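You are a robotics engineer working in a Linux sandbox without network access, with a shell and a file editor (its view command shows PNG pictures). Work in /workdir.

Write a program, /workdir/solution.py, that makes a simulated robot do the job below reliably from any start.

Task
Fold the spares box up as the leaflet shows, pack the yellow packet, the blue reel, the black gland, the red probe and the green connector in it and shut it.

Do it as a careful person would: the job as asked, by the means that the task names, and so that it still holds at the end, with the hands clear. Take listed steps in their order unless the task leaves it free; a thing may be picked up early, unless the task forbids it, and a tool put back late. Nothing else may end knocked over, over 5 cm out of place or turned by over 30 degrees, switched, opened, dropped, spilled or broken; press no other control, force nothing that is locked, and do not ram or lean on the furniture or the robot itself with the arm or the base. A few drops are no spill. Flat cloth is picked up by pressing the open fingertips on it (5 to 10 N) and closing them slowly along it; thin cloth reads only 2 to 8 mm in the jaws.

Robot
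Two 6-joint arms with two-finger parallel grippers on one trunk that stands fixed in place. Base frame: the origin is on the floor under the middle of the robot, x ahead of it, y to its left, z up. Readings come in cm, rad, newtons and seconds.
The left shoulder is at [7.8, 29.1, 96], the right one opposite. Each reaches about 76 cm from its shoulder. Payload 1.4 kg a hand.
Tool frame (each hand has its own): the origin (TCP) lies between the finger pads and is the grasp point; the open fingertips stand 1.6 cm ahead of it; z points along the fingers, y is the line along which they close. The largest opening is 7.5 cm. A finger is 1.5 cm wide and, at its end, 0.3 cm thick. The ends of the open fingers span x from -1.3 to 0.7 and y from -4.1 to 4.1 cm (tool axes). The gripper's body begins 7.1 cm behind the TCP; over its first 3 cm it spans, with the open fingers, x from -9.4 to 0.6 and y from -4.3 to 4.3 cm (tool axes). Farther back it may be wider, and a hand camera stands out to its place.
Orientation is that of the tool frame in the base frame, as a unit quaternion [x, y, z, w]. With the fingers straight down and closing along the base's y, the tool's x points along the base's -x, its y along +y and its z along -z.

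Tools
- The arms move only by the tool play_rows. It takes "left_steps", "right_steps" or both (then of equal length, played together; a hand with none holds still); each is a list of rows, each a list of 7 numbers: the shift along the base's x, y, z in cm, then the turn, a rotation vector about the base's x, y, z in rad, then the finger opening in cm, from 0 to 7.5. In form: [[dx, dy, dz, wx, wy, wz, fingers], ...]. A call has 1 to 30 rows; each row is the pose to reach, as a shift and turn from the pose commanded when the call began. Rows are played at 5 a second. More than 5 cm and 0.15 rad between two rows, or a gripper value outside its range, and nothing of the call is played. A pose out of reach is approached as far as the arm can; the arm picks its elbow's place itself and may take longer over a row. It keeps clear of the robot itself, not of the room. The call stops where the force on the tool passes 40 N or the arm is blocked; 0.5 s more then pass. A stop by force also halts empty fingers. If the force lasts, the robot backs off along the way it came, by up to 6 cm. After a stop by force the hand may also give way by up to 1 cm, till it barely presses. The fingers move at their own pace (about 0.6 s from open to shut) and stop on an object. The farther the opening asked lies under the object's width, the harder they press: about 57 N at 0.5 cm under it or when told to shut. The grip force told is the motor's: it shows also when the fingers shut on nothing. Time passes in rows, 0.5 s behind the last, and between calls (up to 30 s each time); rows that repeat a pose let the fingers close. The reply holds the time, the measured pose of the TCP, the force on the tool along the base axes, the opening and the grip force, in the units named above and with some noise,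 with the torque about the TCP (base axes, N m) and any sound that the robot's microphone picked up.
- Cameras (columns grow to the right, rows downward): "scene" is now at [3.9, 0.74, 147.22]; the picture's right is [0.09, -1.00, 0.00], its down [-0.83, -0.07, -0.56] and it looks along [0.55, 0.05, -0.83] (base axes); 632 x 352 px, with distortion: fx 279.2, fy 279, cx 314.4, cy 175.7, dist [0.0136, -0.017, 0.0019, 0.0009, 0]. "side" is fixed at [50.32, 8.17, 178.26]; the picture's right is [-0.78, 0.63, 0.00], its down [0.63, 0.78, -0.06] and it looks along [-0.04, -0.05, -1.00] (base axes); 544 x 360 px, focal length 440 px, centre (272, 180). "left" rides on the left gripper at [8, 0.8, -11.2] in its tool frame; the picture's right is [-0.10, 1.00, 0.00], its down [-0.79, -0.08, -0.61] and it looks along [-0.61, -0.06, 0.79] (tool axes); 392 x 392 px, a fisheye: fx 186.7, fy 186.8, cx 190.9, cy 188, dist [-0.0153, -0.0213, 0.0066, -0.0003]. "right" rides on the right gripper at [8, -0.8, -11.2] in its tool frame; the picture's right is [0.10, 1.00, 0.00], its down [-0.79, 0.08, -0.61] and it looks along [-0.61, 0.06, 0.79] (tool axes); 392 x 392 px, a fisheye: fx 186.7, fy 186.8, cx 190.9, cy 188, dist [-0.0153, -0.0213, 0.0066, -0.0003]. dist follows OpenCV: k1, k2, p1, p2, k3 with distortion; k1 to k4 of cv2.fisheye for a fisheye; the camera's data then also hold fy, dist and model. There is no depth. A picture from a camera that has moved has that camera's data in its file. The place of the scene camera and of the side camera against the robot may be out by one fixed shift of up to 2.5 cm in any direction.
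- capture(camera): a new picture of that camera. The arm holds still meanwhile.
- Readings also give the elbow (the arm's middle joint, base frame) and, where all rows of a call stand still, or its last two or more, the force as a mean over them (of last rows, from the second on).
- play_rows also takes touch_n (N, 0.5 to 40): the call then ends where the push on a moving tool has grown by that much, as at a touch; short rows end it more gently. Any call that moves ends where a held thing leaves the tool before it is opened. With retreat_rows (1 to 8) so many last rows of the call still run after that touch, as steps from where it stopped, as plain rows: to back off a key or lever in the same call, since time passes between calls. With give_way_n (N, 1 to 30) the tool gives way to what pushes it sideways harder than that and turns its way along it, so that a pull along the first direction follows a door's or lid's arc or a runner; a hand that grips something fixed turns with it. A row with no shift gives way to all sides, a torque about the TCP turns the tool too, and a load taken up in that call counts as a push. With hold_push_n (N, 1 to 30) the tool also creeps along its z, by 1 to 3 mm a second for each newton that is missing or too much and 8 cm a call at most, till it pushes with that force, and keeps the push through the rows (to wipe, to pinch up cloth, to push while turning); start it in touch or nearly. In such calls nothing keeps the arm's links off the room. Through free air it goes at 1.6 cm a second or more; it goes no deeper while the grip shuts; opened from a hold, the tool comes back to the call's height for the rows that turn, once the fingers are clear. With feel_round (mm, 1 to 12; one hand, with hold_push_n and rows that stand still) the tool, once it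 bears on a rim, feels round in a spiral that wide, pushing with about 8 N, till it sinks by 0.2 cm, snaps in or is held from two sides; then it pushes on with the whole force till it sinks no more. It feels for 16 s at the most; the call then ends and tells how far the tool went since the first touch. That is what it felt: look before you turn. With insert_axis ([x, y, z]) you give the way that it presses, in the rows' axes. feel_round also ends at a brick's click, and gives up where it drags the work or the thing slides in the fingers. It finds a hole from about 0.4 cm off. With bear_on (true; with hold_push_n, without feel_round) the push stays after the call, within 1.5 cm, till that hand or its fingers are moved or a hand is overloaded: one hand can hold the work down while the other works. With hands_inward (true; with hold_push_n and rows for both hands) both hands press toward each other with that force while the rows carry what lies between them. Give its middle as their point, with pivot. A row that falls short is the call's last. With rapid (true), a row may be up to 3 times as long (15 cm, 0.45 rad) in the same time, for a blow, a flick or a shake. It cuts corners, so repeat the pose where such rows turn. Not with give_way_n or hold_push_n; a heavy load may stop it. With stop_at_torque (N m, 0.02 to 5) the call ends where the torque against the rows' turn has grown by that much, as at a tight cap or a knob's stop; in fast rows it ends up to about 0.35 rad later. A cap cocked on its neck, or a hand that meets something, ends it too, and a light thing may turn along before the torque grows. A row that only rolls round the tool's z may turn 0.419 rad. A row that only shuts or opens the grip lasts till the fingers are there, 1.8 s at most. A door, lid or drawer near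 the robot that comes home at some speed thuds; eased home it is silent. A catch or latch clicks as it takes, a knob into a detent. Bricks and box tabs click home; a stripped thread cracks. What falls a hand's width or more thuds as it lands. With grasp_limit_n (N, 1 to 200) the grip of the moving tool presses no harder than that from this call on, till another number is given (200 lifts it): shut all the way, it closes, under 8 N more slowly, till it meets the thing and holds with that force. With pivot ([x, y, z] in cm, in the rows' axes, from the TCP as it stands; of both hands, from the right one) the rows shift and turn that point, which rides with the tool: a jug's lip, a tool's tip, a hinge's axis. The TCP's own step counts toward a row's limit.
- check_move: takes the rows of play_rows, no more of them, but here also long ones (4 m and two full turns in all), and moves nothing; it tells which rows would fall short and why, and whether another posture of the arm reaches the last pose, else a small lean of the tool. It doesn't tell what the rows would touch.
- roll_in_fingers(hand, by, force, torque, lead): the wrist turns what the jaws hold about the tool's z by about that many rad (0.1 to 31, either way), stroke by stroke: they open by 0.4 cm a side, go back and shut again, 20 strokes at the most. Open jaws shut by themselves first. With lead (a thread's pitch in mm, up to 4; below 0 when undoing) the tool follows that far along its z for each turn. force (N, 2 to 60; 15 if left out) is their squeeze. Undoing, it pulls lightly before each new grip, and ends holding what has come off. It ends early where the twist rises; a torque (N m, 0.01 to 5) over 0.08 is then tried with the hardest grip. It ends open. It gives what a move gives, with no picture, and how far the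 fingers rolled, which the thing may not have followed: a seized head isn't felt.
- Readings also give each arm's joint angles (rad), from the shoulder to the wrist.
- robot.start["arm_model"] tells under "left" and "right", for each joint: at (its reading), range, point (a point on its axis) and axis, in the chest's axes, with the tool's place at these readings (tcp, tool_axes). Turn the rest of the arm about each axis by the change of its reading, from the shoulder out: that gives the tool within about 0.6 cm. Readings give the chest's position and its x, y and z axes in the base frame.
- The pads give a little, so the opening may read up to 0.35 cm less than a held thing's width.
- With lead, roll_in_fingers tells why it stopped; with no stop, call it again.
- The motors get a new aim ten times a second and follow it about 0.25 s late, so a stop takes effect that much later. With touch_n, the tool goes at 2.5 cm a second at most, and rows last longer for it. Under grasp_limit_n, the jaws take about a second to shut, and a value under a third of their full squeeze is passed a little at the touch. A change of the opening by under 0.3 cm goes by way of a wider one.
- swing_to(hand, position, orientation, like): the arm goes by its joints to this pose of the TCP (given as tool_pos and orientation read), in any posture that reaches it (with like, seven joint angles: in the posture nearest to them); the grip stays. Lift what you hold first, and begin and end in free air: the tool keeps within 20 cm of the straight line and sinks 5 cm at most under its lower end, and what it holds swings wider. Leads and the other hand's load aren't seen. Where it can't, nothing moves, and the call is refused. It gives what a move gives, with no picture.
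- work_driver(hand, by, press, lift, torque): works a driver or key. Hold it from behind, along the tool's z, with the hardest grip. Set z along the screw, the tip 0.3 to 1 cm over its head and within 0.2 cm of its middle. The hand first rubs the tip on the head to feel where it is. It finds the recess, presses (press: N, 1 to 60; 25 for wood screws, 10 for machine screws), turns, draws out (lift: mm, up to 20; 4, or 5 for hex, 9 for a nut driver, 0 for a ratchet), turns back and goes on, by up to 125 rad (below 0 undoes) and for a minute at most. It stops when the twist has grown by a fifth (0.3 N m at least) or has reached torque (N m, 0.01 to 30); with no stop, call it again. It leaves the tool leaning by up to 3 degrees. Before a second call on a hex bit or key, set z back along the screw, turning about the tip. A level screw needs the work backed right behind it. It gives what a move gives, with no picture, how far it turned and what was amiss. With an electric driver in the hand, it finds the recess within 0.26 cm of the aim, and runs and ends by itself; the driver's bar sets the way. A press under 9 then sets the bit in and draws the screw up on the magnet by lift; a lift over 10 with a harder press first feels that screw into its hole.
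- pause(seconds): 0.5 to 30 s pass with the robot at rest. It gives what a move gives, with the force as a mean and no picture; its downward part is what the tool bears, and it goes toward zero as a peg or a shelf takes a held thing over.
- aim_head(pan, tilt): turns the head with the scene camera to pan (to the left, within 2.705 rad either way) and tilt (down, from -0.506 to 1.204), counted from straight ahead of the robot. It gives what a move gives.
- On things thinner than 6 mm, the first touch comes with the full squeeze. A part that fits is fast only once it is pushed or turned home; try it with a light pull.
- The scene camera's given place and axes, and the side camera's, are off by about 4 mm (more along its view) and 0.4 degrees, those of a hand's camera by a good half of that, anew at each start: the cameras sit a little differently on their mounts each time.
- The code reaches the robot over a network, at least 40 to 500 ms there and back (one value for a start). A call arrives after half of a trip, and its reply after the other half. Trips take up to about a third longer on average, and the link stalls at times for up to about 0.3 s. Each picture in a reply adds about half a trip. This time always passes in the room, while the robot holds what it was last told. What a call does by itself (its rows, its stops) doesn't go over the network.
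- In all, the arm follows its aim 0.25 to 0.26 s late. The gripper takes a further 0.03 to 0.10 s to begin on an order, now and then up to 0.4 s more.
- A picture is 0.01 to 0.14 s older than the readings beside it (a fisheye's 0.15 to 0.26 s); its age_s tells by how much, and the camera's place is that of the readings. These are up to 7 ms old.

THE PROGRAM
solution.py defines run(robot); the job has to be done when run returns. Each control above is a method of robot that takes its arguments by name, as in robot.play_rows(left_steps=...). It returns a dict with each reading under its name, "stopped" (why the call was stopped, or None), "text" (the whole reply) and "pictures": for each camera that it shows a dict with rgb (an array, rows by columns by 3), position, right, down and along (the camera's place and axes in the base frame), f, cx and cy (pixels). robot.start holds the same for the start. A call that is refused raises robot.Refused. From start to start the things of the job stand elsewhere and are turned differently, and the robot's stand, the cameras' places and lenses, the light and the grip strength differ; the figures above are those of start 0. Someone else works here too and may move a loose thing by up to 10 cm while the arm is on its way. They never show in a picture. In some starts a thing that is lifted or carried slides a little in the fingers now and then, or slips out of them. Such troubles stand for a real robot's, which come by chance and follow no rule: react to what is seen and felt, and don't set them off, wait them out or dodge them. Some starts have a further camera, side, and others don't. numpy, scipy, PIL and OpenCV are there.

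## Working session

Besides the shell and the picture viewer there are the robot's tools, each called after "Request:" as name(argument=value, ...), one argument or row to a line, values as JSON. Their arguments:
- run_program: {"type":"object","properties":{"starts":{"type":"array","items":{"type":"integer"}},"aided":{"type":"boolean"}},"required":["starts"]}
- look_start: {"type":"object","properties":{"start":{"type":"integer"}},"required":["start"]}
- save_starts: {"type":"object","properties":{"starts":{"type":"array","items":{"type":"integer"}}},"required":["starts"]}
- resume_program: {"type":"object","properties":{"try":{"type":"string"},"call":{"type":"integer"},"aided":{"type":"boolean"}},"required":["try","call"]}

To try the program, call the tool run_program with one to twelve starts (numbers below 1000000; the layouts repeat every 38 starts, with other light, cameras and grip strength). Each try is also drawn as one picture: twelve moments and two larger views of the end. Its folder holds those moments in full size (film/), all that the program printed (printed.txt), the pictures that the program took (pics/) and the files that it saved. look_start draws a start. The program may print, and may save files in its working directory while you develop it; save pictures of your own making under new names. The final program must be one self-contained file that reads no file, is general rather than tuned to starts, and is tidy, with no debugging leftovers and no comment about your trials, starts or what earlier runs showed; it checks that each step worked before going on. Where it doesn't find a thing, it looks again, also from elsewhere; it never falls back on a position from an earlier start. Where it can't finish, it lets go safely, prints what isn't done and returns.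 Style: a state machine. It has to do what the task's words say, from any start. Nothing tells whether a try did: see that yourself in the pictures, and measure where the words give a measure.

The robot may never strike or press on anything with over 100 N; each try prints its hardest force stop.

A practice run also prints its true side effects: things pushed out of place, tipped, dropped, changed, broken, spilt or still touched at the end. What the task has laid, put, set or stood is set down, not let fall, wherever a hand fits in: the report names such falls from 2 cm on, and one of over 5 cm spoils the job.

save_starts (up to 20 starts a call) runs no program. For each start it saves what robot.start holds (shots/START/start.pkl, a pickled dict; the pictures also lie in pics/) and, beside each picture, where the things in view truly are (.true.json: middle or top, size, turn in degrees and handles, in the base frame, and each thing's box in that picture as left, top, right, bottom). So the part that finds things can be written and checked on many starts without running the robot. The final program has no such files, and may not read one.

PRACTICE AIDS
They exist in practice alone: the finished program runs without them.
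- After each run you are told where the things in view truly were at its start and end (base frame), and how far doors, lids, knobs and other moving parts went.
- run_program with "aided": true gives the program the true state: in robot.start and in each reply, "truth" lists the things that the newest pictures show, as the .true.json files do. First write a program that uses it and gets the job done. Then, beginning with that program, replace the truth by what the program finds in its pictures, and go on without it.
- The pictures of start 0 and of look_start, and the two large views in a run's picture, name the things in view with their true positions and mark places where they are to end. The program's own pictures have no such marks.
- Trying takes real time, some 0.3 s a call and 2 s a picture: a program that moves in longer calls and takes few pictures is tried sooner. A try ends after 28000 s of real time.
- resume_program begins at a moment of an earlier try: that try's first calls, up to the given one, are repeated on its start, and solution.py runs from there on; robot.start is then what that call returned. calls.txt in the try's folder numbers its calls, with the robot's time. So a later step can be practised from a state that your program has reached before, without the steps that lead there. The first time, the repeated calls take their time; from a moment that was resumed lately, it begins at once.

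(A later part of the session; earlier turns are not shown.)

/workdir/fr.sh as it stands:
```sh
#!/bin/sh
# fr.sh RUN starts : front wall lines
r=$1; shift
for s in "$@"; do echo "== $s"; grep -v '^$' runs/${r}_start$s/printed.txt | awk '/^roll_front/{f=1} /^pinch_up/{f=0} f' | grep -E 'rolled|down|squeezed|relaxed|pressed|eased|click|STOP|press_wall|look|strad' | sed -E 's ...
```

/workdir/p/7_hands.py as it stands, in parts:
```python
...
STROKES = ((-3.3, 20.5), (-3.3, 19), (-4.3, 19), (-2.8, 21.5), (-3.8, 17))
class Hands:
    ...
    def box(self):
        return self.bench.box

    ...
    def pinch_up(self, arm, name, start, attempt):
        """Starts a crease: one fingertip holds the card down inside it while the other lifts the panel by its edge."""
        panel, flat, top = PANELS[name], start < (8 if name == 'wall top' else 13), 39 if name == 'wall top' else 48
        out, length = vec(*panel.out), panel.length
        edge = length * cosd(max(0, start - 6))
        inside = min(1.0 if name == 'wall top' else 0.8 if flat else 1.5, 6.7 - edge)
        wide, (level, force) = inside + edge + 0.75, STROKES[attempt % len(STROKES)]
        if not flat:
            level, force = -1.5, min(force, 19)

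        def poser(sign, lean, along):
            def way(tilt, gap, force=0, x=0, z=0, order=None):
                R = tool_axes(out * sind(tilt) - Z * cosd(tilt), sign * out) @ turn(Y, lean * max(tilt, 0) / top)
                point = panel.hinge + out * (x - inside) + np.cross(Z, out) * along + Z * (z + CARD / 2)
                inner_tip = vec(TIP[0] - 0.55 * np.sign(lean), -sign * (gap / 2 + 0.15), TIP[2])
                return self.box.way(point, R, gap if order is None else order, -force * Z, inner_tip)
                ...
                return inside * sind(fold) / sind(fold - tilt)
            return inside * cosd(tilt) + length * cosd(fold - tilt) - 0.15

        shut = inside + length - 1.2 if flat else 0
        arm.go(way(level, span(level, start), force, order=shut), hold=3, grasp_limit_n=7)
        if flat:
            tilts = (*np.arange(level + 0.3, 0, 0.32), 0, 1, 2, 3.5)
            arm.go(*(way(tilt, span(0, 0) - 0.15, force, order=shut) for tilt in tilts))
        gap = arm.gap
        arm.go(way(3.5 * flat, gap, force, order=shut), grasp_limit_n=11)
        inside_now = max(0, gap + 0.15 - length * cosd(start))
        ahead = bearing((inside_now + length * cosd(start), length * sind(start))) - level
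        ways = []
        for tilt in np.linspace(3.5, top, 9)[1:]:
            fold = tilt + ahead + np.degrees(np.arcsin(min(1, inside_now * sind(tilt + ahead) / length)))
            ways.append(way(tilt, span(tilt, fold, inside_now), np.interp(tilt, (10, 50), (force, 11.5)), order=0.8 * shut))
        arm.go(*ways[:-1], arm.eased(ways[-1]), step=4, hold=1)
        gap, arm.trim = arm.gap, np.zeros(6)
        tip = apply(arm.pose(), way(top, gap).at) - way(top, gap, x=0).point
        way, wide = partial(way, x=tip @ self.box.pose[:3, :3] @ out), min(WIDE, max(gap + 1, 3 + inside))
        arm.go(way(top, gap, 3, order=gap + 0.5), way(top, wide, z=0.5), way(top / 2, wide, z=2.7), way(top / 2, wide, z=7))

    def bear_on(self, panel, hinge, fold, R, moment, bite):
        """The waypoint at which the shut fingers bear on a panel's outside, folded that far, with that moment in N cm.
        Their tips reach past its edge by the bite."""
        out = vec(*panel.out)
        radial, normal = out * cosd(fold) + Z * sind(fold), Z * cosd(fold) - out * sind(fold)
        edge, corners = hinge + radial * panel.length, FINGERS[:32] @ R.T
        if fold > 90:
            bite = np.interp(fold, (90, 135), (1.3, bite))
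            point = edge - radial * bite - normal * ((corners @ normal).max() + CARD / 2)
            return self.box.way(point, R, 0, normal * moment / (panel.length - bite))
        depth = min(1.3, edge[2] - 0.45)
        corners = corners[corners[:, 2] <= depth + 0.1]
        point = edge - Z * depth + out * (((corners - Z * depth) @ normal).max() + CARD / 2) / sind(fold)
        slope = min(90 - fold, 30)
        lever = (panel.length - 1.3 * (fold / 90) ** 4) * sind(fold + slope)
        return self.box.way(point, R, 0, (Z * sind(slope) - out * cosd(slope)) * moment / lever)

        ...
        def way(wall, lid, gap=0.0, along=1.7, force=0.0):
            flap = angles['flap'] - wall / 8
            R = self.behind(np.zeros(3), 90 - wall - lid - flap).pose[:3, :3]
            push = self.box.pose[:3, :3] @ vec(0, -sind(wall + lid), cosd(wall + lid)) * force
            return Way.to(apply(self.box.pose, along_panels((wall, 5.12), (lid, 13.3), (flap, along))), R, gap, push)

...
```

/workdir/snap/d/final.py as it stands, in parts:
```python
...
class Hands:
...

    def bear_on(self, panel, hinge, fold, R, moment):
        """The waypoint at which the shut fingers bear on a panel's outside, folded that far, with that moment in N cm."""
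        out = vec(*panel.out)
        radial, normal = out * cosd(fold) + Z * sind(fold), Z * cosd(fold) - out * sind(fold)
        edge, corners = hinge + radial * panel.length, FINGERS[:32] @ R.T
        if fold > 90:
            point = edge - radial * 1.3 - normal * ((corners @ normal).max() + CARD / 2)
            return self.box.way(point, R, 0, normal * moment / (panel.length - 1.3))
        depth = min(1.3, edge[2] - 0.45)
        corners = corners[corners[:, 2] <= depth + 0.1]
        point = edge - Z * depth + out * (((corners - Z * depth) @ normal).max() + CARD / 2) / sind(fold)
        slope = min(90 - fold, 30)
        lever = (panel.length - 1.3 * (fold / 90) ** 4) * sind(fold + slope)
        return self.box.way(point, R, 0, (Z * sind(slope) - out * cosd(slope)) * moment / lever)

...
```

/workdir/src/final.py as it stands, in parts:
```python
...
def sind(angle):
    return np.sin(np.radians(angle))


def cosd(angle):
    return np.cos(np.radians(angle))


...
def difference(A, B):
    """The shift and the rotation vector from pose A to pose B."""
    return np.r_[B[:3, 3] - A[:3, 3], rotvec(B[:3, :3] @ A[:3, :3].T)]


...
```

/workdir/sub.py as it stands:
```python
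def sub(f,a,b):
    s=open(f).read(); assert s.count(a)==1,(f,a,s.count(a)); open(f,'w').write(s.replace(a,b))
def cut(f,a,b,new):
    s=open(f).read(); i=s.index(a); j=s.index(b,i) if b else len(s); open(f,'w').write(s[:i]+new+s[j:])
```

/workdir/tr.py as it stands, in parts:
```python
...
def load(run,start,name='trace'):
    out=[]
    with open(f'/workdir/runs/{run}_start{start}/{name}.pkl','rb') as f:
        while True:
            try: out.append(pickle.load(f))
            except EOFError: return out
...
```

```bash
cd /workdir && grep -n "def lock_front" -A48 snap/d/final.py; ./fr.sh 064 6 | head -40 | cut -c1-170
```

```text
1471:    def lock_front(self):
1472-        """Squeezes the inner wall's foot up to the slots, has the other hand press it down into them and lets go."""
1473-        arm, presser, way, back = self.front_arm, self.lid_arm, self.at_front, self.box.pose[:3, 1]
1474-        if arm.gap < 4.3:
1475-            for tilt, gap in ((-8, 1.7), (0, 1.1)):
1476-                arm.follow(replace(way(-6.05, 1.15, tilt, gap), gap=0), step=0.5, hold=4)
1477-            self.note('squeezed')
1478-        if (width := arm.gap) < 1.2 and self.rig.clicks < 2:
1479-            arm.follow(way(-6.25, 1.15, 0, width), hold=4)
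1480-            presser.leave(0.8 * Z + back, 1.5 * Z + 4 * back, 9 * Z + 6 * back)
1481-            middle = apply(inverse(self.box.pose) @ arm.pose(), TIP - 4.8 * Z)[1]
1482-
1483-            def plan(x, tilt, lean, azimuth):
1484-                ridge = self.box.way((x * self.sense, middle + 0.2, 5.55), facing(azimuth * self.sense - 90, tilt, lean * self.sense),
1485-                                     0, (0, -2, -18), vec(-0.4, 0, TIP[2]))
1486-                return [ridge.moved(8 * Z), ridge]
1487-
1488-            presser.press(presser.plan(plan, product((-7.5, -6.5), (28, 33), (10, 18, 0), (-25, -10)), 2)[1])
1489-            self.note('pressed')
1490-            # The pads ease off until the inner wall slides down between them.
1491-            for extra, force in ((0, 12), (0.35, 8), (0.7, 0)):
1492-                arm.follow(way(-6.25 + extra / 2, 1.0, 0, width + extra, -force * Z), step=0.8, hold=3)
1493-                if self.rig.clicks >= 2:
1494-                    break
1495-            self.note(f'eased {extra}')
1496-        for x, z in ((4, 2), (4, 2), (4.3, 2.6), (7, 9)):
1497-            arm.follow(way(-3.5, z, 0, 6.5, x=x), step=2)
1498-        self.note('let go')
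1499-
1500-    def press_wall_top(self):
1501-        """Drives the inner wall's tabs home from above."""
1502-        self.front_arm.press(self.at_front(-6.45, 5.55, 5, push=-25 * Z, x=0))
1503-        self.front_arm.rise()
1504-
1505-    def behind(self, point, tilt, push=(0, 0, 0), gap=0):
1506-        """A waypoint of the lid hand's leading fingertip, the hand leaning away from the box."""
1507-        R = tool_axes(-Y * sind(tilt) - Z * cosd(tilt), -self.sense * Y) @ turn(Y, -18)
1508-        return self.box.way(point, R, gap, push, TIP + Y * self.sense * (gap / 2 + 0.15))
1509-
1510-    def lift_lid(self):
1511-        """Takes the flap between the pads and lifts the lid by it, so that it springs back clear of the table."""
1512-        arm, angles = self.lid_arm, self.box.angles
1513-
1514-        def way(wall, lid, gap=0.0, along=1.7, force=0.0):
1515-            flap = angles['flap'] - wall / 8
1516-            R = self.behind(np.zeros(3), 90 - wall - lid - flap).pose[:3, :3]
1517-            push = self.box.pose[:3, :3] @ vec(0, -sind(wall + lid), cosd(wall + lid)) * force
1518-            return Way.to(apply(self.box.pose, along_panels((wall, 5.12), (lid, 13.3), (flap, along))), R, gap, push)
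1519-
== 6
 rolled [ 4.4 -5.5 2.5] FW=89 WT=17 IW=115 s85,87 e94,92 gap 4.16 f1 
 down 0 8 [ 4.4 -5.5 1.8] FW=90 WT=19 IW=121 s85,87 e94,91 gap 3.78 f1 
 STOP 482 row 3 held thing left the tool; the commanded pose i 
 STOP 484 row 2 held thing left the tool; the commanded pose i 
 STOP 486 row 2 held thing left the tool; the commanded pose i 
 STOP 488 row 2 held thing left the tool; the commanded pose i 
 STOP 490 row 2 held thing left the tool; the commanded pose i 
 squeezed [ 4.1 -6.4 1.7] FW=91 WT=57 IW=122 s88,88 e94,90 gap 0.79 f57 
 relaxed 0.05 [ 3.8 -6.3 1.6] FW=90 WT=56 IW=121 s88,88 e94,90 gap 0.96 f7 
 eased [ 4. -6.4 1.1] FW=90 WT=59 IW=120 s88,88 e94,90 gap 0.95 f5 
 squeezed [ 4. -6.3 1.5] FW=91 WT=57 IW=122 s88,88 e94,90 gap 0.80 f58 
 relaxed 0.12 [ 3.8 -6.3 1.4] FW=91 WT=57 IW=122 s88,88 e94,90 gap 0.90 f18 
 eased [ 3.9 -6.4 1.1] FW=90 WT=60 IW=120 s88,88 e94,90 gap 0.92 f7 
 squeezed [ 4.1 -6.3 1.3] FW=91 WT=57 IW=122 s88,88 e94,90 gap 0.83 f58 
 relaxed 0.02 [ 3.9 -6.3 1.3] FW=90 WT=56 IW=121 s88,88 e94,90 gap 1.00 f7 
 eased [ 4.1 -6.4 0.9] FW=90 WT=60 IW=120 s88,88 e94,90 gap 0.95 f5 
 squeezed [ 3.8 -6.3 1.6] FW=91 WT=57 IW=122 s88,88 e94,90 gap 0.83 f58 
 relaxed 0.08 [ 3.7 -6.3 1.5] FW=90 WT=57 IW=121 s88,88 e94,90 gap 0.96 f7 
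 eased [ 3.8 -6.4 1. ] FW=90 WT=60 IW=120 s88,88 e94,90 gap 0.96 f4 
 look 1048s FW=50/52 WT=52/33 IW=56/76 @40.4,0.3,182 
 rolled [ 4.8 -5.5 3.6] FW=84 WT=13 IW=107 s92,88 e87,89 gap 4.20 f17 
 down 4 17.5 [ 4.8 -5.1 2.7] FW=91 WT=23 IW=105 s92,88 e87,97 gap 4.07 f9 
 STOP 552 row 5 held thing left the tool; the commanded pose i 
 squeezed [ 4.4 -6.8 1.3] FW=91 WT=57 IW=122 s88,88 e87,90 gap 0.84 f58 
 relaxed 0.05 [ 4. -6.7 1.3] FW=90 WT=56 IW=121 s88,88 e87,90 gap 1.01 f6 
 eased [ 4.3 -6.8 0.8] FW=90 WT=59 IW=120 s88,88 e87,90 gap 0.98 f3 
 squeezed [ 4.3 -6.7 1.2] FW=91 WT=57 IW=122 s88,88 e87,90 gap 0.80 f55 
 relaxed 0.12 [ 4.1 -6.7 1.2] FW=90 WT=55 IW=122 s88,88 e87,90 gap 1.04 f9 
 STOP 568 row 8 held thing left the tool; the commanded pose i 
 STOP 570 row 1 held thing left the tool; the commanded pose i 
 STOP 572 row 6 held thing left the tool; the commanded pose i 
 STOP 574 row 8 held thing left the tool; the commanded pose i 
 eased [ 4.2 -6.6 0.6] FW=90 WT=60 IW=119 s88,88 e87,90 gap 0.93 f4 
 squeezed [ 4.3 -6.5 1.4] FW=91 WT=57 IW=122 s88,88 e87,90 gap 0.79 f58 
 relaxed 0.02 [ 4.2 -6.5 1.3] FW=90 WT=58 IW=121 s88,88 e87,90 gap 0.85 f28 
 eased [ 4.3 -6.5 1.2] FW=90 WT=59 IW=120 s88,88 e87,90 gap 0.85 f28 
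 squeezed [ 4.3 -6.5 1.4] FW=91 WT=57 IW=122 s88,88 e87,90 gap 0.84 f55 
 relaxed 0.08 [ 4. -6.5 1.3] FW=90 WT=58 IW=121 s88,88 e87,90 gap 0.88 f20 
 eased [ 4.2 -6.5 0.8] FW=90 WT=59 IW=120 s88,88 e87,90 gap 0.94 f5 
```

```bash
cd /workdir && for s in 12 36; do echo == $s; grep -n "lock_front" -A400 runs/064_start$s/printed.txt | grep -v "^\S*\s*$" | grep -v "squeezed\|relaxed\|eased" | cut -c1-170 | head -90; done
```

```text
== 12
81-   ! 371 ['heard: click, click']
85-     let go [ 6.9 -7.   8.7] FW=90 WT=82 IW=97 LS=89 RS=89 LFE=94? RFE=90 @41.4,-0.3,182 t0 gap 6.58 f0 [1.3, -0.2, -0.6] [0.2, -0.3, 20.7]
86-  look 851s FW=88/90 WT=90/82 IW=96/97 @41.7,0.4,182 
87-pinch_up right left wing 0 0
88-   <right (1, 0, 0) 4.2>
89-   STOP 400 row 10 (right hand): the held thing left the tool; the commanded pose [-0.3, 0.6, 0.1] [0.1, -0.2, 0.1]
90-  look 901s LW=18/19 @41.7,0.4,182 
91-pinch_up right left wing 18.2 1
92-   <right (1, 0, 0) 4.2>
93-  look 939s LW=33/34 @41.2,0.6,180 
95-  look 965s  @45.6,-0.0,181 
96-pinch_up right right wing 0 0
97-   <right (-1, 20, -1.5) -0.2>
98-  look 1006s RW=20/22 @45.5,0.0,180 
100-  look 1033s  @41.8,0.0,180 
101-pinch_up right flap 0 0
102-   <right (-1, 0, 0) 4.2>
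103-  look 1068s FL=22/21 @41.8,0.0,180 
104-push_over right left wing 165 16 9.5 1.7
105-   <right (0, 18, -90) 2.0>
106-  look 1128s LW=94/103 @41.8,0.1,179 share 0.53
107-push_over right right wing 165 16 9.5 1.7
108-   <right (0, 18, 90) 1.9>
109-  look 1186s RW=12/14 @41.2,0.7,188 share 0.52
111-  look 1212s  @44.4,-0.1,185 
113-  look 1232s  @44.9,-0.1,181 
114-pinch_up right right wing 12.4 1
115-   <right (-1, 20, -1.5) -0.1>
116-  look 1273s RW=27/26 @44.8,-0.2,181 
118-  look 1298s  @41.7,-0.0,179 share 0.54
119-push_over right right wing 165 16 9.5 2.2
120-   <right (0, 18, 90) 2.1>
121-  look 1356s RW=22/16 @41.1,0.6,188 share 0.52
123-  look 1380s  @41.5,-0.3,181 share 0.54
124-push_over right right wing 165 16 9.5 2.3
125-   <right (0, 18, 90) 2.2>
126-  look 1438s RW=24/16 @41.5,-0.2,180 share 0.55
127-push_over right right wing 165 16 9.5 2.3
128-   <right (0, 18, 90) 2.0>
129-  look 1498s RW=24/16 @41.5,-0.3,180 share 0.55
130-push_over right right wing 165 16 9.5 2.3
131-   <right (0, 18, 90) 2.0>
132-  look 1557s RW=18/16 @41.4,-0.2,180 share 0.54
134-  look 1582s  @45.2,-0.1,181 
135-pinch_up right right wing 18.0 2
136-   <right (-1, 20, -1.5) -0.5>
137-  look 1621s RW=40/34 @45.3,-0.0,181 
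138-Stopped because folding the right wing failed. Not done: folding in the wings and the flap, raising the lid, packing the parts, shutting the box.
139-Not packed: yellow packet, blue reel, black gland, red probe, green connector.
140-FINAL WINGS folding the right wing failed FW=90 WT=82 IW=97 FL=16 LS=89? LFE=90 LBE=93? LW=103 RS=89 RFE=90 RBE=93 RW=34 @45.0,-0.8,181 t0
141-END sim 1634 real 1184 cpu 107 
== 36
99-   ! 485 ['heard: click, click']
103-     let go [-7.1 -7.   9. ] FW=90 WT=80 IW=99 LS=89 RS=89 LFE=90 RFE=95? @39.0,-6.9,358 t0 gap 6.53 f0 [-0.8, -0.6, 21.5] [0.8, -0.3, -1.4]
104-  look 1095s FW=88/90 WT=90/80 IW=97/99 @39.5,-7.1,357 
105-pinch_up left right wing 0 0
106-   <left (-1, 0, 0) 3.7>
107-  look 1137s WT=90/80 RW=9/9 @39.5,-7.0,357 
108-pinch_up left right wing 9.4 1
109-   <left (-1, 0, 0) 3.7>
110-   STOP 530 row 10 (left hand): the arm was blocked (hand on something outside);  [-0.5, 0.1, -1.2] [0.9, 0.7, 0.1]
112-   STOP 531 row 1 (left hand): the held thing left the tool; the commanded pose i [-0.8, 0.1, -0.9] [0.2, -0.1, -0.3]
113-  look 1184s WT=90/80 RW=29/28 @39.7,-7.0,357 
114-pinch_up left left wing 0 0
115-   <left (1, 20, -1.5) 1.0>
116-  look 1225s WT=90/80 LW=22/20 @39.6,-7.0,357 
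117-pinch_up left flap 0 0
118-   <left (1, 0, 2) 2.5>
119-  look 1257s WT=90/80 FL=20/20 @39.6,-6.9,357 
120-pinch_up left flap 19.8 1
121-   <left (1, 0, 2) 2.2>
122-  look 1284s WT=90/80 FL=35/36 @39.6,-7.0,357 
123-push_over left right wing 165 16 9.5 1.7
124-   <left (-10, 28, -90) 1.1>
125-  look 1329s WT=90/80 RW=68/72 @39.6,-7.0,358 
126-push_over left right wing 165 16 9.5 2.2
127-   <left (0, 28, -120) 1.6>
128-  look 1374s WT=90/80 RW=74/75 @39.7,-7.0,358 
129-push_over left right wing 165 16 9.5 2.3
130-   <left (0, 18, -120) 1.0>
131-  look 1422s WT=90/80 RW=74/74 @39.7,-7.0,357 
132-push_over left right wing 165 16 9.5 2.3
133-   <left (0, 18, -120) 1.0>
134-  look 1472s WT=90/80 RW=72/74 @39.7,-7.0,358 
135-push_over left right wing 165 16 9.5 2.3
136-   <left (0, 28, -120) 1.8>
137-  look 1517s WT=90/80 RW=76/75 @39.7,-7.0,357 
138-Stopped because folding the right wing failed. Not done: folding in the wings and the flap, raising the lid, packing the parts, shutting the box.
139-Not packed: yellow packet, blue reel, black gland, red probe, green connector.
140-FINAL WINGS folding the right wing failed FW=90 WT=80 IW=99 FL=36 LS=89? LFE=90 LBE=93 LW=20 RS=89? RFE=90 RBE=94? RW=75 @39.2,-6.8,358 t0
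141-END sim 1530 real 1139 cpu 106 
```

```bash
cd /workdir && python3 - <<'E'
from tr import *
for s in (12,36):
    T=load('064',s); L=load('064',s,'log')
    print(s,[ (r['n']) for r in T if 'push_over' in r['who'] and 'travel' in r['who']])
E
cat q16.py; python3 q16.py 064 12 36 10 11 17 18 23 24 25 26
```

```text
12 [248, 270, 286, 494, 513, 584, 615, 635, 653]
36 [351, 370, 385, 595, 610, 625, 644, 662]
from tr import *
run=sys.argv[1]
for s in sys.argv[2:]:
    R=load(run,s); txt=open(f'runs/{run}_start{s}/printed.txt').read()
    print('==',s)
    for r in R:
        if 'push_over' in r['who'] and 'wings' in r['who']+['wings']*0 or ('push_over' in r['who'] and r['n']>350):
            B=inverse(r['box'])
            for n,a in r['arms'].items():
                if a['goal'] is None or a['goal'][0] is None: continue
                G,gap,push,at=a['goal']; d=difference(a['read'],a['cmd'])
                if norm(push)>5 and abs(apply(B@G,at)[0])>3: print(r['n'],n[0],'goal',apply(B@G,at),'is',apply(B@a['pose'],at),'push',(B[:3,:3]@push).round(1),'rot',np.degrees(B[:3,:3]@difference(G,a['pose'])[3:]).round(0),'cmd %.1f/%.0f'%(norm(d[:3]),np.degrees(norm(d[3:]))),'F',(B[:3,:3]@a['force']).round(0),'z',(B[:3,:3]@G[:3,2]).round(1),'x',(B[:3,:3]@G[:3,0]).round(1))
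== 12
498 r goal [-6.3  21.    1.17] is [-6.21 21.09  0.65] push [ 2.5  0.  -9.2] rot [ 1. -1.  0.] cmd 4.9/9 F [-4.  1. 10.] z [-0.  -0.3 -1. ] x [-0.  -1.   0.3]
516 r goal [ 6.3  21.    1.17] is [10.14 22.25 -0.52] push [-2.5  0.  -9.2] rot [ 4. -8.  1.] cmd 4.6/10 F [5. 1. 3.] z [ 0.  -0.3 -1. ] x [ 0.  -1.   0.3]
587 r goal [ 6.78 21.    1.04] is [10.27 22.12 -0.58] push [-2.5 -0.  -9.2] rot [ 4. -7.  1.] cmd 4.3/9 F [ 4. -0.  3.] z [-0.  -0.3 -1. ] x [ 0.  -1.   0.3]
618 r goal [ 6.88 21.    1.02] is [ 5.09 22.48  0.34] push [-2.5 -0.  -9.2] rot [ 5.  4. -1.] cmd 1.1/2 F [1. 2. 4.] z [-0.  -0.3 -1. ] x [ 0.  -1.   0.3]
638 r goal [ 6.88 21.    1.02] is [ 4.85 22.67  0.35] push [-2.5 -0.  -9.2] rot [ 5.  4. -1.] cmd 1.3/2 F [ 0. -0.  4.] z [-0.  -0.3 -1. ] x [ 0.  -1.   0.3]
656 r goal [ 6.88 21.    1.02] is [ 4.96 22.51  0.35] push [-2.5 -0.  -9.2] rot [ 5.  4. -1.] cmd 1.2/2 F [0. 1. 5.] z [-0.  -0.3 -1. ] x [ 0.  -1.   0.3]
== 36
357 r goal [ 6.  -3.   2.3] is [ 6.44 -3.02  2.7 ] push [ -5.4   0.  -10.2] rot [-0.  0.  0.] cmd 8.8/16 F [ 6. -0. 10.] z [ 0.   0.3 -1. ] x [0.  1.  0.3]
373 r goal [ 6.  -3.   2.3] is [ 6.76 -3.28  2.33] push [ -6.1  -0.  -11.4] rot [-1. -1. -0.] cmd 9.2/17 F [ 7.  1. 12.] z [ 0.   0.3 -1. ] x [ 0.  -1.  -0.3]
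388 l goal [-6.01  3.    2.33] is [-6.09  3.13  2.65] push [  7.2   0.  -13.5] rot [ 1. -0.  0.] cmd 5.4/9 F [-7. -1. 13.] z [-0.2 -0.3 -0.9] x [-0.1  1.  -0.3]
598 l goal [ 6.33 21.    1.29] is [ 3.01 21.49  0.12] push [-2.5 -0.  -9.2] rot [1. 7. 1.] cmd 3.7/6 F [ 0.  0. 12.] z [ 0.2 -0.5 -0.9] x [ 0.1  0.9 -0.5]
613 l goal [ 6.79 21.    1.09] is [ 2.11 21.81 -0.02] push [-2.5 -0.  -9.2] rot [ 3. 10.  1.] cmd 2.2/3 F [1. 1. 9.] z [-0.  -0.5 -0.9] x [-0.5  0.8 -0.4]
631 l goal [ 6.87 21.    1.01] is [ 1.77 21.99 -0.09] push [-2.5 -0.  -9.2] rot [ 3. 11.  0.] cmd 2.0/4 F [-0. -0.  8.] z [-0.  -0.3 -1. ] x [-0.5  0.8 -0.3]
650 l goal [ 6.87 21.    1.01] is [ 1.95 21.94 -0.09] push [-2.5 -0.  -9.2] rot [ 2. 11.  0.] cmd 2.0/3 F [-1.  0.  8.] z [-0.  -0.3 -1. ] x [-0.5  0.8 -0.3]
665 l goal [ 6.89 21.    1.06] is [ 2.02 22.   -0.02] push [-2.5 -0.  -9.2] rot [ 2. 11.  1.] cmd 2.3/3 F [1. 1. 8.] z [-0.  -0.5 -0.9] x [-0.5  0.8 -0.4]
== 10
586 r goal [-6.3  21.    1.17] is [-6.29 21.29  0.7 ] push [ 2.5 -0.  -9.2] rot [ 1. -0.  0.] cmd 4.6/8 F [-3. -1. 10.] z [ 0.  -0.3 -1. ] x [-0.  -1.   0.3]
606 r goal [ 6.32 21.    1.26] is [ 5.31 21.02  1.1 ] push [-2.5  0.  -9.2] rot [0. 2. 1.] cmd 0.9/2 F [ 0. -2.  3.] z [ 0.  -0.5 -0.9] x [ 0.   0.9 -0.5]
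== 11
540 r goal [-6.3  21.    1.17] is [-5.48 21.18  0.71] push [ 2.5  0.  -9.2] rot [ 1. -2.  1.] cmd 4.2/7 F [-2.  0. 10.] z [-0.  -0.3 -1. ] x [-0.  -1.   0.3]
559 r goal [ 6.3  21.    1.17] is [ 5.22 21.51  0.77] push [-2.5 -0.  -9.2] rot [ 2.  2. -0.] cmd 1.5/4 F [ 2. -2.  5.] z [-0.  -0.3 -1. ] x [ 0.  -1.   0.3]
== 17
557 r goal [-6.3  21.    1.17] is [-5.99 21.    0.76] push [ 2.5  0.  -9.2] rot [ 1. -1.  1.] cmd 4.7/8 F [-2. -0.  9.] z [-0.  -0.3 -1. ] x [-0.  -1.   0.3]
575 r goal [ 6.3  21.    1.17] is [ 5.54 21.57  0.84] push [-2.5 -0.  -9.2] rot [ 2.  1. -1.] cmd 1.7/4 F [ 1. -1.  6.] z [-0.  -0.3 -1. ] x [ 0.  -1.   0.3]
== 18
503 r goal [-6.3  21.    1.17] is [-5.57 21.2   0.74] push [ 2.5 -0.  -9.2] rot [ 1. -2.  0.] cmd 4.5/8 F [-3.  0. 11.] z [ 0.  -0.3 -1. ] x [-0.  -1.   0.3]
523 r goal [ 6.3  21.    1.17] is [ 5.78 21.4   0.83] push [-2.5  0.  -9.2] rot [ 1.  1. -0.] cmd 1.9/4 F [ 3. -1.  8.] z [ 0.  -0.3 -1. ] x [ 0.  -1.   0.3]
== 23
536 r goal [-6.3  21.    1.17] is [-5.3  21.13  0.72] push [ 2.5 -0.  -9.2] rot [ 2. -2.  0.] cmd 3.9/6 F [-2.  1.  9.] z [ 0.  -0.3 -1. ] x [-0.  -1.   0.3]
555 r goal [ 6.3  21.    1.17] is [ 5.12 21.57  0.71] push [-2.5  0.  -9.2] rot [ 2.  3. -1.] cmd 1.5/4 F [ 1. -1.  4.] z [ 0.  -0.3 -1. ] x [ 0.  -1.   0.3]
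== 24
360 l goal [-6.  -3.   2.3] is [-6.67 -3.15  2.48] push [  5.9  -0.  -11. ] rot [-0.  1.  0.] cmd 9.0/17 F [-4.  1. 10.] z [-0.   0.3 -1. ] x [-0.  -1.  -0.3]
377 r goal [6.  3.  2.3] is [6.49 2.95 2.65] push [ -7.2   0.  -13.5] rot [ 1. -0. -0.] cmd 4.6/7 F [ 9.  0. 15.] z [ 0.  -0.3 -1. ] x [ 0.   1.  -0.3]
567 r goal [-6.33 21.    1.29] is [-5.09 21.23  0.95] push [ 2.5 -0.  -9.2] rot [ 0. -3. -1.] cmd 5.4/9 F [-2.  0. 13.] z [-0.2 -0.5 -0.9] x [-0.1  0.9 -0.5]
585 r goal [ 6.3  21.    1.17] is [ 5.62 21.17  0.85] push [-2.5  0.  -9.2] rot [ 1.  1. -0.] cmd 1.8/4 F [ 3. -2.  7.] z [ 0.  -0.3 -1. ] x [ 0.  -1.   0.3]
== 25
351 l goal [-6.  -3.   2.3] is [-6.87 -3.01  2.43] push [  5.8   0.  -11. ] rot [-0.  2. -0.] cmd 9.2/18 F [-8.  1.  8.] z [ 0.   0.3 -1. ] x [-0.  -1.  -0.3]
368 r goal [6.01 3.   2.33] is [6.11 3.12 2.7 ] push [ -7.2  -0.  -13.5] rot [ 1.  0. -0.] cmd 5.3/10 F [ 8.  1. 13.] z [ 0.2 -0.3 -0.9] x [ 0.1  1.  -0.3]
581 r goal [-6.3  21.    1.17] is [-6.01 21.21  0.77] push [ 2.5  0.  -9.2] rot [ 1. -1.  0.] cmd 4.7/8 F [-4.  1. 11.] z [-0.  -0.3 -1. ] x [-0.  -1.   0.3]
599 r goal [ 6.3  21.    1.17] is [ 5.88 21.25  0.82] push [-2.5 -0.  -9.2] rot [ 1.  1. -0.] cmd 1.7/4 F [ 1. -1.  6.] z [-0.  -0.3 -1. ] x [ 0.  -1.   0.3]
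== 26
510 r goal [-6.3  21.    1.17] is [-5.71 21.15  0.71] push [ 2.5 -0.  -9.2] rot [ 1. -1.  0.] cmd 4.6/8 F [-2.  1. 12.] z [ 0.  -0.3 -1. ] x [-0.  -1.   0.3]
530 r goal [ 6.3  21.    1.17] is [ 5.42 21.33  0.65] push [-2.5  0.  -9.2] rot [ 1.  2. -0.] cmd 1.6/4 F [ 1. -2.  3.] z [ 0.  -0.3 -1. ] x [ 0.  -1.   0.3]
```

```bash
cd /workdir && python3 tr.py 064 12 494 520 | cut -c1-200; python3 tr.py 064 12 584 590 | cut -c1-200; python3 tr.py 064 12 615 620 | cut -c1-200; echo; python3 tr.py 064 36 595 601 | cut -c1-200;  python3 tr.py 064 36 610 615 | cut -c1-200
```

```text
494 r travel goal [-14.62  21.     9.19] is [-14.39  21.03   9.03] rot [-0. -0. -0.] cmd 0.3/0 gap 0 2.09 0.1 F [ 5.  0. -0.] 
495 r settle goal [-14.62  21.     1.89] is [-14.72  21.1    2.23] rot [-0.  0. -0.] cmd 0.4/0 gap 0 0.02 0.0 F [-0. -0.  1.] 
496 r settle goal [-14.62  21.     1.89] is [-14.65  21.04   2.03] rot [-0.  0. -0.] cmd 0.5/0 gap 0 0.02 0.0 F [-0.  1.  1.] 
497 r settle goal [-14.62  21.     1.89] is [-14.66  21.03   1.92] rot [-0.  0. -0.] cmd 0.5/1 gap 0 0.02 0.0 F [ 1. -0.  0.] 
498 r push_over goal [-6.3  21.    1.17] is [-6.21 21.09  0.65] rot [ 1. -1.  0.] cmd 4.9/9 gap 0 0.02 0.1 F [-4.  1. 10.] 
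500 r push_over goal [-10.41  24.     8.41] is [-10.17  23.78   7.97] rot [ 0. -1. -0.] cmd 0.5/1 gap 0 0.02 0.1 F [ 3. -0.  0.] 
501 l follow goal [0.11 7.7  7.73] is [0.47 7.96 7.23] rot [-0. -0. -0.] cmd 0.7/0 gap None 0.01 39.1 F [-4.  2. -0.] 
503 l travel goal [  6.16 -21.96  20.  ] is [  6.11 -21.84  19.78] rot [-0. -0.  0.] cmd 0.3/0 gap None 0.01 39.1 F [-1.  0. -0.] 
503 r travel goal [ 5.84 30.04 20.  ] is [ 5.71 30.11 19.91] rot [ 0. -0.  0.] cmd 0.2/0 gap None 0.02 0.0 F [ 0. -0.  0.] 
507 l travel goal [-0.    9.    8.28] is [-0.11  9.23  8.57] rot [ 1.  0. -1.] cmd 0.4/1 gap 0 0.01 39.0 F [ 5. -5.  0.] 
508 l settle goal [-0.    9.    1.08] is [-0.13  9.18  1.38] rot [ 1.  0. -0.] cmd 0.3/1 gap 0 0.01 38.9 F [ 1. -0.  1.] 
509 l settle goal [-0.    9.    1.08] is [0.02 8.95 1.02] rot [-0. -0. -0.] cmd 0.2/1 gap 0 0.01 39.5 F [ 1. -0.  0.] 
511 l follow goal [-0.    9.    0.28] is [-0.07  8.91  0.37] rot [-0.  0.  0.] cmd 10.8/16 gap 0 0.01 39.7 F [-0. -0. 21.] 
513 r travel goal [15.03 21.    8.45] is [15.   20.82  8.59] rot [-0.  0.  0.] cmd 0.2/0 gap 0 0.02 0.0 F [-0. -0.  1.] 
514 r settle goal [15.03 21.    1.15] is [14.97 20.9   1.37] rot [-0.  0. -0.] cmd 0.2/1 gap 0 0.02 0.1 F [ 0. -1.  0.] 
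515 r settle goal [15.03 21.    1.15] is [15.12 20.96  1.12] rot [-0. -0.  0.] cmd 0.2/1 gap 0 0.02 0.0 F [-1.  0.  0.] 
516 r push_over goal [ 6.3  21.    1.17] is [10.14 22.25 -0.52] rot [ 4. -8.  1.] cmd 4.6/10 gap 0 0.02 0.1 F [5. 1. 3.] 
518 r push_over goal [10.41 24.    8.41] is [10.57 24.08  8.07] rot [ 1. -0.  0.] cmd 0.4/1 gap 0 0.02 0.1 F [ 1. -1. -0.] 
519 l follow goal [-0.26  7.08  7.77] is [-0.17  7.07  7.43] rot [-0. -0. -0.] cmd 0.3/0 gap None 0.01 39.6 F [-1. -1. -1.] 
584 r travel goal [14.92 21.    8.78] is [14.9  20.98  8.97] rot [-0.  0.  0.] cmd 0.2/0 gap 0 0.0 26.4 F [-0.  1.  1.] 
585 r settle goal [14.92 21.    1.48] is [14.77 20.96  1.72] rot [-0.  0. -0.] cmd 0.3/0 gap 0 0.0 26.8 F [-0.  0.  1.] 
586 r settle goal [14.92 21.    1.48] is [14.86 21.06  1.5 ] rot [-0.  0.  0.] cmd 0.3/0 gap 0 0.0 26.5 F [-0.  0. -0.] 
587 r push_over goal [ 6.78 21.    1.04] is [10.27 22.12 -0.58] rot [ 4. -7.  1.] cmd 4.3/9 gap 0 0.0 26.7 F [ 4. -0.  3.] 
589 r push_over goal [10.41 24.    8.4 ] is [10.66 24.09  8.08] rot [ 1. -0. -0.] cmd 0.4/1 gap 0 0.0 26.9 F [-1. -1. -1.] 
590 l follow goal [-0.24  7.14  7.77] is [-0.02  7.17  7.42] rot [-0. -0. -0.] cmd 0.4/0 gap None 0.01 39.3 F [-4.  3. -1.] 
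615 r travel goal [15.13 21.    8.47] is [14.97 21.    8.72] rot [ 0.  0. -0.] cmd 0.3/0 gap 0 0.0 26.4 F [0. 0. 1.] 
616 r settle goal [15.13 21.    1.17] is [14.96 20.94  1.21] rot [-0.  0. -0.] cmd 0.2/0 gap 0 0.0 26.8 F [-0.  0.  0.] 
617 r settle goal [15.13 21.    1.17] is [15.13 21.01  1.16] rot [-0.  0. -0.] cmd 0.1/1 gap 0 0.0 26.7 F [ 1. -0.  1.] 
618 r push_over goal [ 6.88 21.    1.02] is [ 5.09 22.48  0.34] rot [ 5.  4. -1.] cmd 1.1/2 gap 0 0.0 27.0 F [1. 2. 4.] 
620 r push_over goal [10.41 24.    8.4 ] is [10.62 24.02  8.23] rot [ 0. -0.  0.] cmd 0.3/0 gap 0 0.0 26.6 F [-1. -0. -1.] 

595 l travel goal [14.83 21.    8.88] is [14.86 20.92  9.43] rot [-0. -0. -0.] cmd 0.5/0 gap 0 2.98 0.0 F [-2.  1.  0.] 
596 l settle goal [14.83 21.    1.58] is [14.97 21.19  1.87] rot [-0. -0. -0.] cmd 0.4/0 gap 0 0.0 0.0 F [-4. -0.  1.] 
597 l settle goal [14.83 21.    1.58] is [14.9  20.93  1.67] rot [-0. -0.  0.] cmd 0.4/0 gap 0 0.0 0.1 F [-2.  1.  1.] 
598 l push_over goal [ 6.33 21.    1.29] is [ 3.01 21.49  0.12] rot [1. 7. 1.] cmd 3.7/6 gap 0 0.0 0.2 F [ 0.  0. 12.] 
600 l push_over goal [10.75 24.    8.42] is [10.48 24.05  7.98] rot [0. 1. 0.] cmd 0.5/1 gap 0 0.0 0.1 F [-1.  0. -1.] 
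601 r follow goal [-0.26  7.68  7.8 ] is [-0.36  7.56  7.48] rot [-0.  0.  0.] cmd 0.3/1 gap None 0.01 40.3 F [ 2.  2. -1.] 
610 l travel goal [12.72 21.   10.8 ] is [12.85 21.02 11.34] rot [-0. -0. -0.] cmd 0.5/1 gap 0 0.0 0.0 F [ 4. -0.  1.] 
611 l settle goal [12.72 21.    3.5 ] is [12.96 21.05  3.96] rot [-0. -0. -0.] cmd 0.5/0 gap 0 0.0 0.0 F [ 1. -0. -1.] 
612 l settle goal [12.72 21.    3.5 ] is [12.79 21.04  3.55] rot [-0. -0. -0.] cmd 0.5/1 gap 0 0.0 0.0 F [-1. -0.  0.] 
613 l push_over goal [ 6.79 21.    1.09] is [ 2.11 21.81 -0.02] rot [ 3. 10.  1.] cmd 2.2/3 gap 0 0.0 0.2 F [1. 1. 9.] 
615 l push_over goal [10.59 24.    8.41] is [10.36 23.94  7.95] rot [0. 0. 0.] cmd 0.5/1 gap 0 0.0 0.1 F [ 0. -0. -1.] 
```

```bash
cd /workdir && cat > q21.py <<'E'
import sys,glob
from tr import *
for run in sys.argv[2:]:
  for d in sorted(glob.glob(f'runs/{run}_start*')):
    s=int(d.split('start')[1])
    try: L=load(run,s,'log'); T=load(run,s)
    except Exception: continue
    looks=[e for e in L if e['kind']=='look' and 'true' in e]; out=[]
    for a,b in zip(looks,looks[1:]):
        names=[n for n in b['hoped'] if sys.argv[1] in n]
        if len(names)!=1: continue
        n=names[0]
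        R=[r for r in T if a['n']<r['n']<b['n']]
        op='P' if any('push_over' in r['who'] for r in R) else 'c' if any('pinch_up' in r['who'] for r in R) else None
        if not op: continue
        rot=np.degrees(difference(a['got'][0],b['got'][0])[5])
        out.append('%s%s%.0f/%.0f'%(op,n[0],b['got'][1][n],b['true'][1].get(n,-99))+('(r%.0f)'%rot if abs(rot)>2 else ''))
    print(run,s,*out)
E
python3 q21.py wing 063 064; python3 q21.py flap 063 064;  python3 q21.py side 064
```

```text
063 12
063 13 cl15/17 cl27/30 cr20/21 Pl101/103 Pr104/103
063 15 cr2/2 cr4/4 cr25/24 cl13/13 cl35/34 Pr104/103 Pl104/103
063 18 cl8/10 cl8/12 cl25/29 cr17/20 cr36/36 Pl103/103 Pr102/103
063 19 cl-0/1 cl-0/1 cl6/7 cl24/26 cr7/8 cr24/26 Pl100/103 Pr101/103
063 22 cl-1/0 cl-0/0 cl6/7 cl22/24 cr6/7 cr27/29 Pl98/103 Pr106/103
063 3 cl10/10 cl27/29 cr15/19 cr33/36 Pl101/103 Pr104/103
063 34 cl8/9 cl21/24 cr7/9 cr27/29 Pl100/103 Pr106/103
063 36 cr4/3 cr22/22 cl16/14 cl34/32 Pr70/72 Pr76/77 Pr76/77 Pr78/79 Pr78/78
063 5 cl5/4 cl9/9 cl9/9 cl24/26 cr1/1 cr10/9 cr25/24 Pl98/103 Pr22/23(r7) Pr108/103
063 7 cl8/8 cl26/27 cr0/1 cr15/15 cr31/32 Pl104/103 Pr102/103
063 9 cl4/4 cl21/24 cr17/20 cr40/39 Pl101/103 Pr108/103
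064 10 cl2/1 cl0/0 cl0/0 cl1/1 cl1/1 cl13/13 cl30/30 cr12/16 cr31/33 Pl99/103 Pr106/102
064 11 cl10/9 cl24/24 cr22/22 Pl98/103 Pr106/103
064 12 cl18/19 cl33/34 cr20/22 Pl94/103 Pr12/14(r9) cr27/26 Pr22/16(r8) Pr24/16 Pr24/16 Pr18/16 cr40/34
064 16
064 17 cl10/11 cl29/30 cr19/21 cr40/40 Pl101/103 Pr103/103
064 18 cl6/8 cl22/24 cr20/20 cr35/36 Pl104/103 Pr102/103
064 23 cl5/5 cl23/23 cr13/14 cr33/32 Pl101/103 Pr108/103
064 24 cl1/1 cl22/23 cr20/22 Pl104/103 Pr106/103
064 25 cl4/3 cl13/12 cl29/29 cr18/19 cr33/35 Pl104/103 Pr106/103
064 26 cl5/6 cl24/24 cr18/20 cr37/38 Pl101/103 Pr106/103
064 36 cr9/9 cr29/28 cl22/20 Pr68/72 Pr74/75 Pr74/74 Pr72/74 Pr76/75
064 6
063 12
063 13 cf2/3 cf21/24 Pf64/65
063 15 cf18/19 cf30/34 Pf66/64
063 18 cf19/23 cf35/37 Pf60/64
063 19 cf18/22 cf37/38 Pf60/65
063 22 cf21/22 Pf62/64
063 3 cf1/1 cf21/22 Pf66/66
063 34 cf9/11 cf25/27 Pf64/66
063 36 cf19/18 cf33/34
063 5 cf-0/0 cf2/3 cf21/22 cf37/37 Pf72/72
063 7 cf1/1 cf19/22 cf36/38 Pf68/67
063 9 cf2/1 cf22/22 Pf66/65
064 10 cf22/22 Pf62/64
064 11 cf22/23 Pf60/63
064 12 cf22/21
064 16
064 17 cf13/15 cf28/31 Pf64/65
064 18 cf-0/1 cf-1/0 cf1/2 cf15/18 Pf60/65
064 23 cf22/22 Pf62/64
064 24 cf19/21 cf32/35 Pf58/64
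064 25 cf20/22 Pf64/64
064 26 cf19/21 cf36/37 Pf64/64
064 36 cf20/20 cf35/36
064 6
064 10 cl3/4 cl9/10 cl26/27 cr22/22 Pl80/86 Pl88/89 Pr88/88
064 11 cl-0/0 cl0/0 cl1/1 cl22/22 cr22/22 Pl86/87 Pr88/89
064 12 cl12/13 cl25/25 cr18/16 cr36/35 Pl76/75 Pl86/87 Pr88/88
064 16 cl-1/0 cl-0/0 cl-0/0 cl-0/0 cl2/2 cl3/4 cl7/8 cl24/24 cr21/20 Pl84/87 Pr88/88
064 17 cl5/5 cl7/7 cl27/26 cr22/21 Pl82/86 Pr86/87
064 18 cl1/1 cl1/0 cl17/16 cl35/33 cr17/15 cr37/35 Pl86/87 Pr86/88
064 23 cl1/1 cl4/4 cl23/23 cr2/0 cr2/1 cr24/23 Pl84/86 Pr25/24 Pr92/90
064 24 cl-0/0 cl3/3 cl20/20 cr11/9 cr31/30 Pl86/86 Pr92/88
064 25 cl1/0 cl5/5 cl25/24 cr19/20 cr39/40 Pl84/85 Pr88/88
064 26 cl1/1 cl0/0 cl0/0 cl19/18 cr17/16 cr35/35 Pl86/86 Pr90/90
064 36 cr10/10 cr23/22 cl19/20 cl41/39 Pr80/86 Pr88/89 Pl88/88
064 6 cl-0/0 cl-0/0 cl-0/0 cl0/1 cl6/7 cl5/6 cl20/20 cr15/12 cr32/30 Pl84/84 Pr88/88
```

```bash
cd /workdir && cat > e1.py <<'E'
from sub import *
f='p/7_hands.py'
sub(f,"""        inside = min(1.0 if name == 'wall top' else 0.8 if flat else 1.5, 6.7 - edge)
        wide, (level, force) = inside + edge + 0.75, STROKES[attempt % len(STROKES)]
""","""        inside = 1.4 if name == 'wall top' else 0.8 if flat else 1.5
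        wide, (level, force) = min(WIDE, inside + edge + 0.75), STROKES[attempt % len(STROKES)]
""")
sub(f,"""        gap = arm.gap
        arm.go(way(3.5 * flat, gap, force, order=shut), grasp_limit_n=11)
""","""        gap = arm.gap
        if name == 'wall top' and flat and gap < length + 0.35:
            # The inner fingertip has slid up to the crease: going on would bend the inner wall's crease instead.
            return arm.go(way(3.5, gap, 3, order=gap + 0.5), way(3.5, wide, z=0.5), way(3.5, wide, z=7))
        arm.go(way(3.5 * flat, gap, force, order=shut), grasp_limit_n=11)
""")
cut(f,"    def bear_on(","        depth = min(1.3, edge[2] - 0.45)\n",'''    def bear_on(self, panel, hinge, fold, R, moment):
        """The waypoint at which the shut fingers bear on a panel's outside, folded that far, with that moment in N cm."""
        # On a short wing the tips reach farther past the edge and bear toward the hinge, so as not to slide off.
        bite, drag = (2, 0.3) if 'wing' in panel.name else (1.3, 0)
        out = vec(*panel.out)
        radial, normal = out * cosd(fold) + Z * sind(fold), Z * cosd(fold) - out * sind(fold)
        edge, corners = hinge + radial * panel.length, FINGERS[:32] @ R.T
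        if fold > 90:
            point = edge - radial * bite - normal * ((corners @ normal).max() + CARD / 2)
            return self.box.way(point, R, 0, (normal - drag * radial) * moment / (panel.length - bite))
''')
E
cat sub.py; sed -n '/def bear_on/,/def fold_ear/p' p/7_hands.py | head -5
```

```text
def sub(f,a,b):
    s=open(f).read(); assert s.count(a)==1,(f,a,s.count(a)); open(f,'w').write(s.replace(a,b))
def cut(f,a,b,new):
    s=open(f).read(); i=s.index(a); j=s.index(b,i) if b else len(s); open(f,'w').write(s[:i]+new+s[j:])
    def bear_on(self, panel, hinge, fold, R, moment, bite):
        """The waypoint at which the shut fingers bear on a panel's outside, folded that far, with that moment in N cm.
        Their tips reach past its edge by the bite."""
        out = vec(*panel.out)
        radial, normal = out * cosd(fold) + Z * sind(fold), Z * cosd(fold) - out * sind(fold)
```

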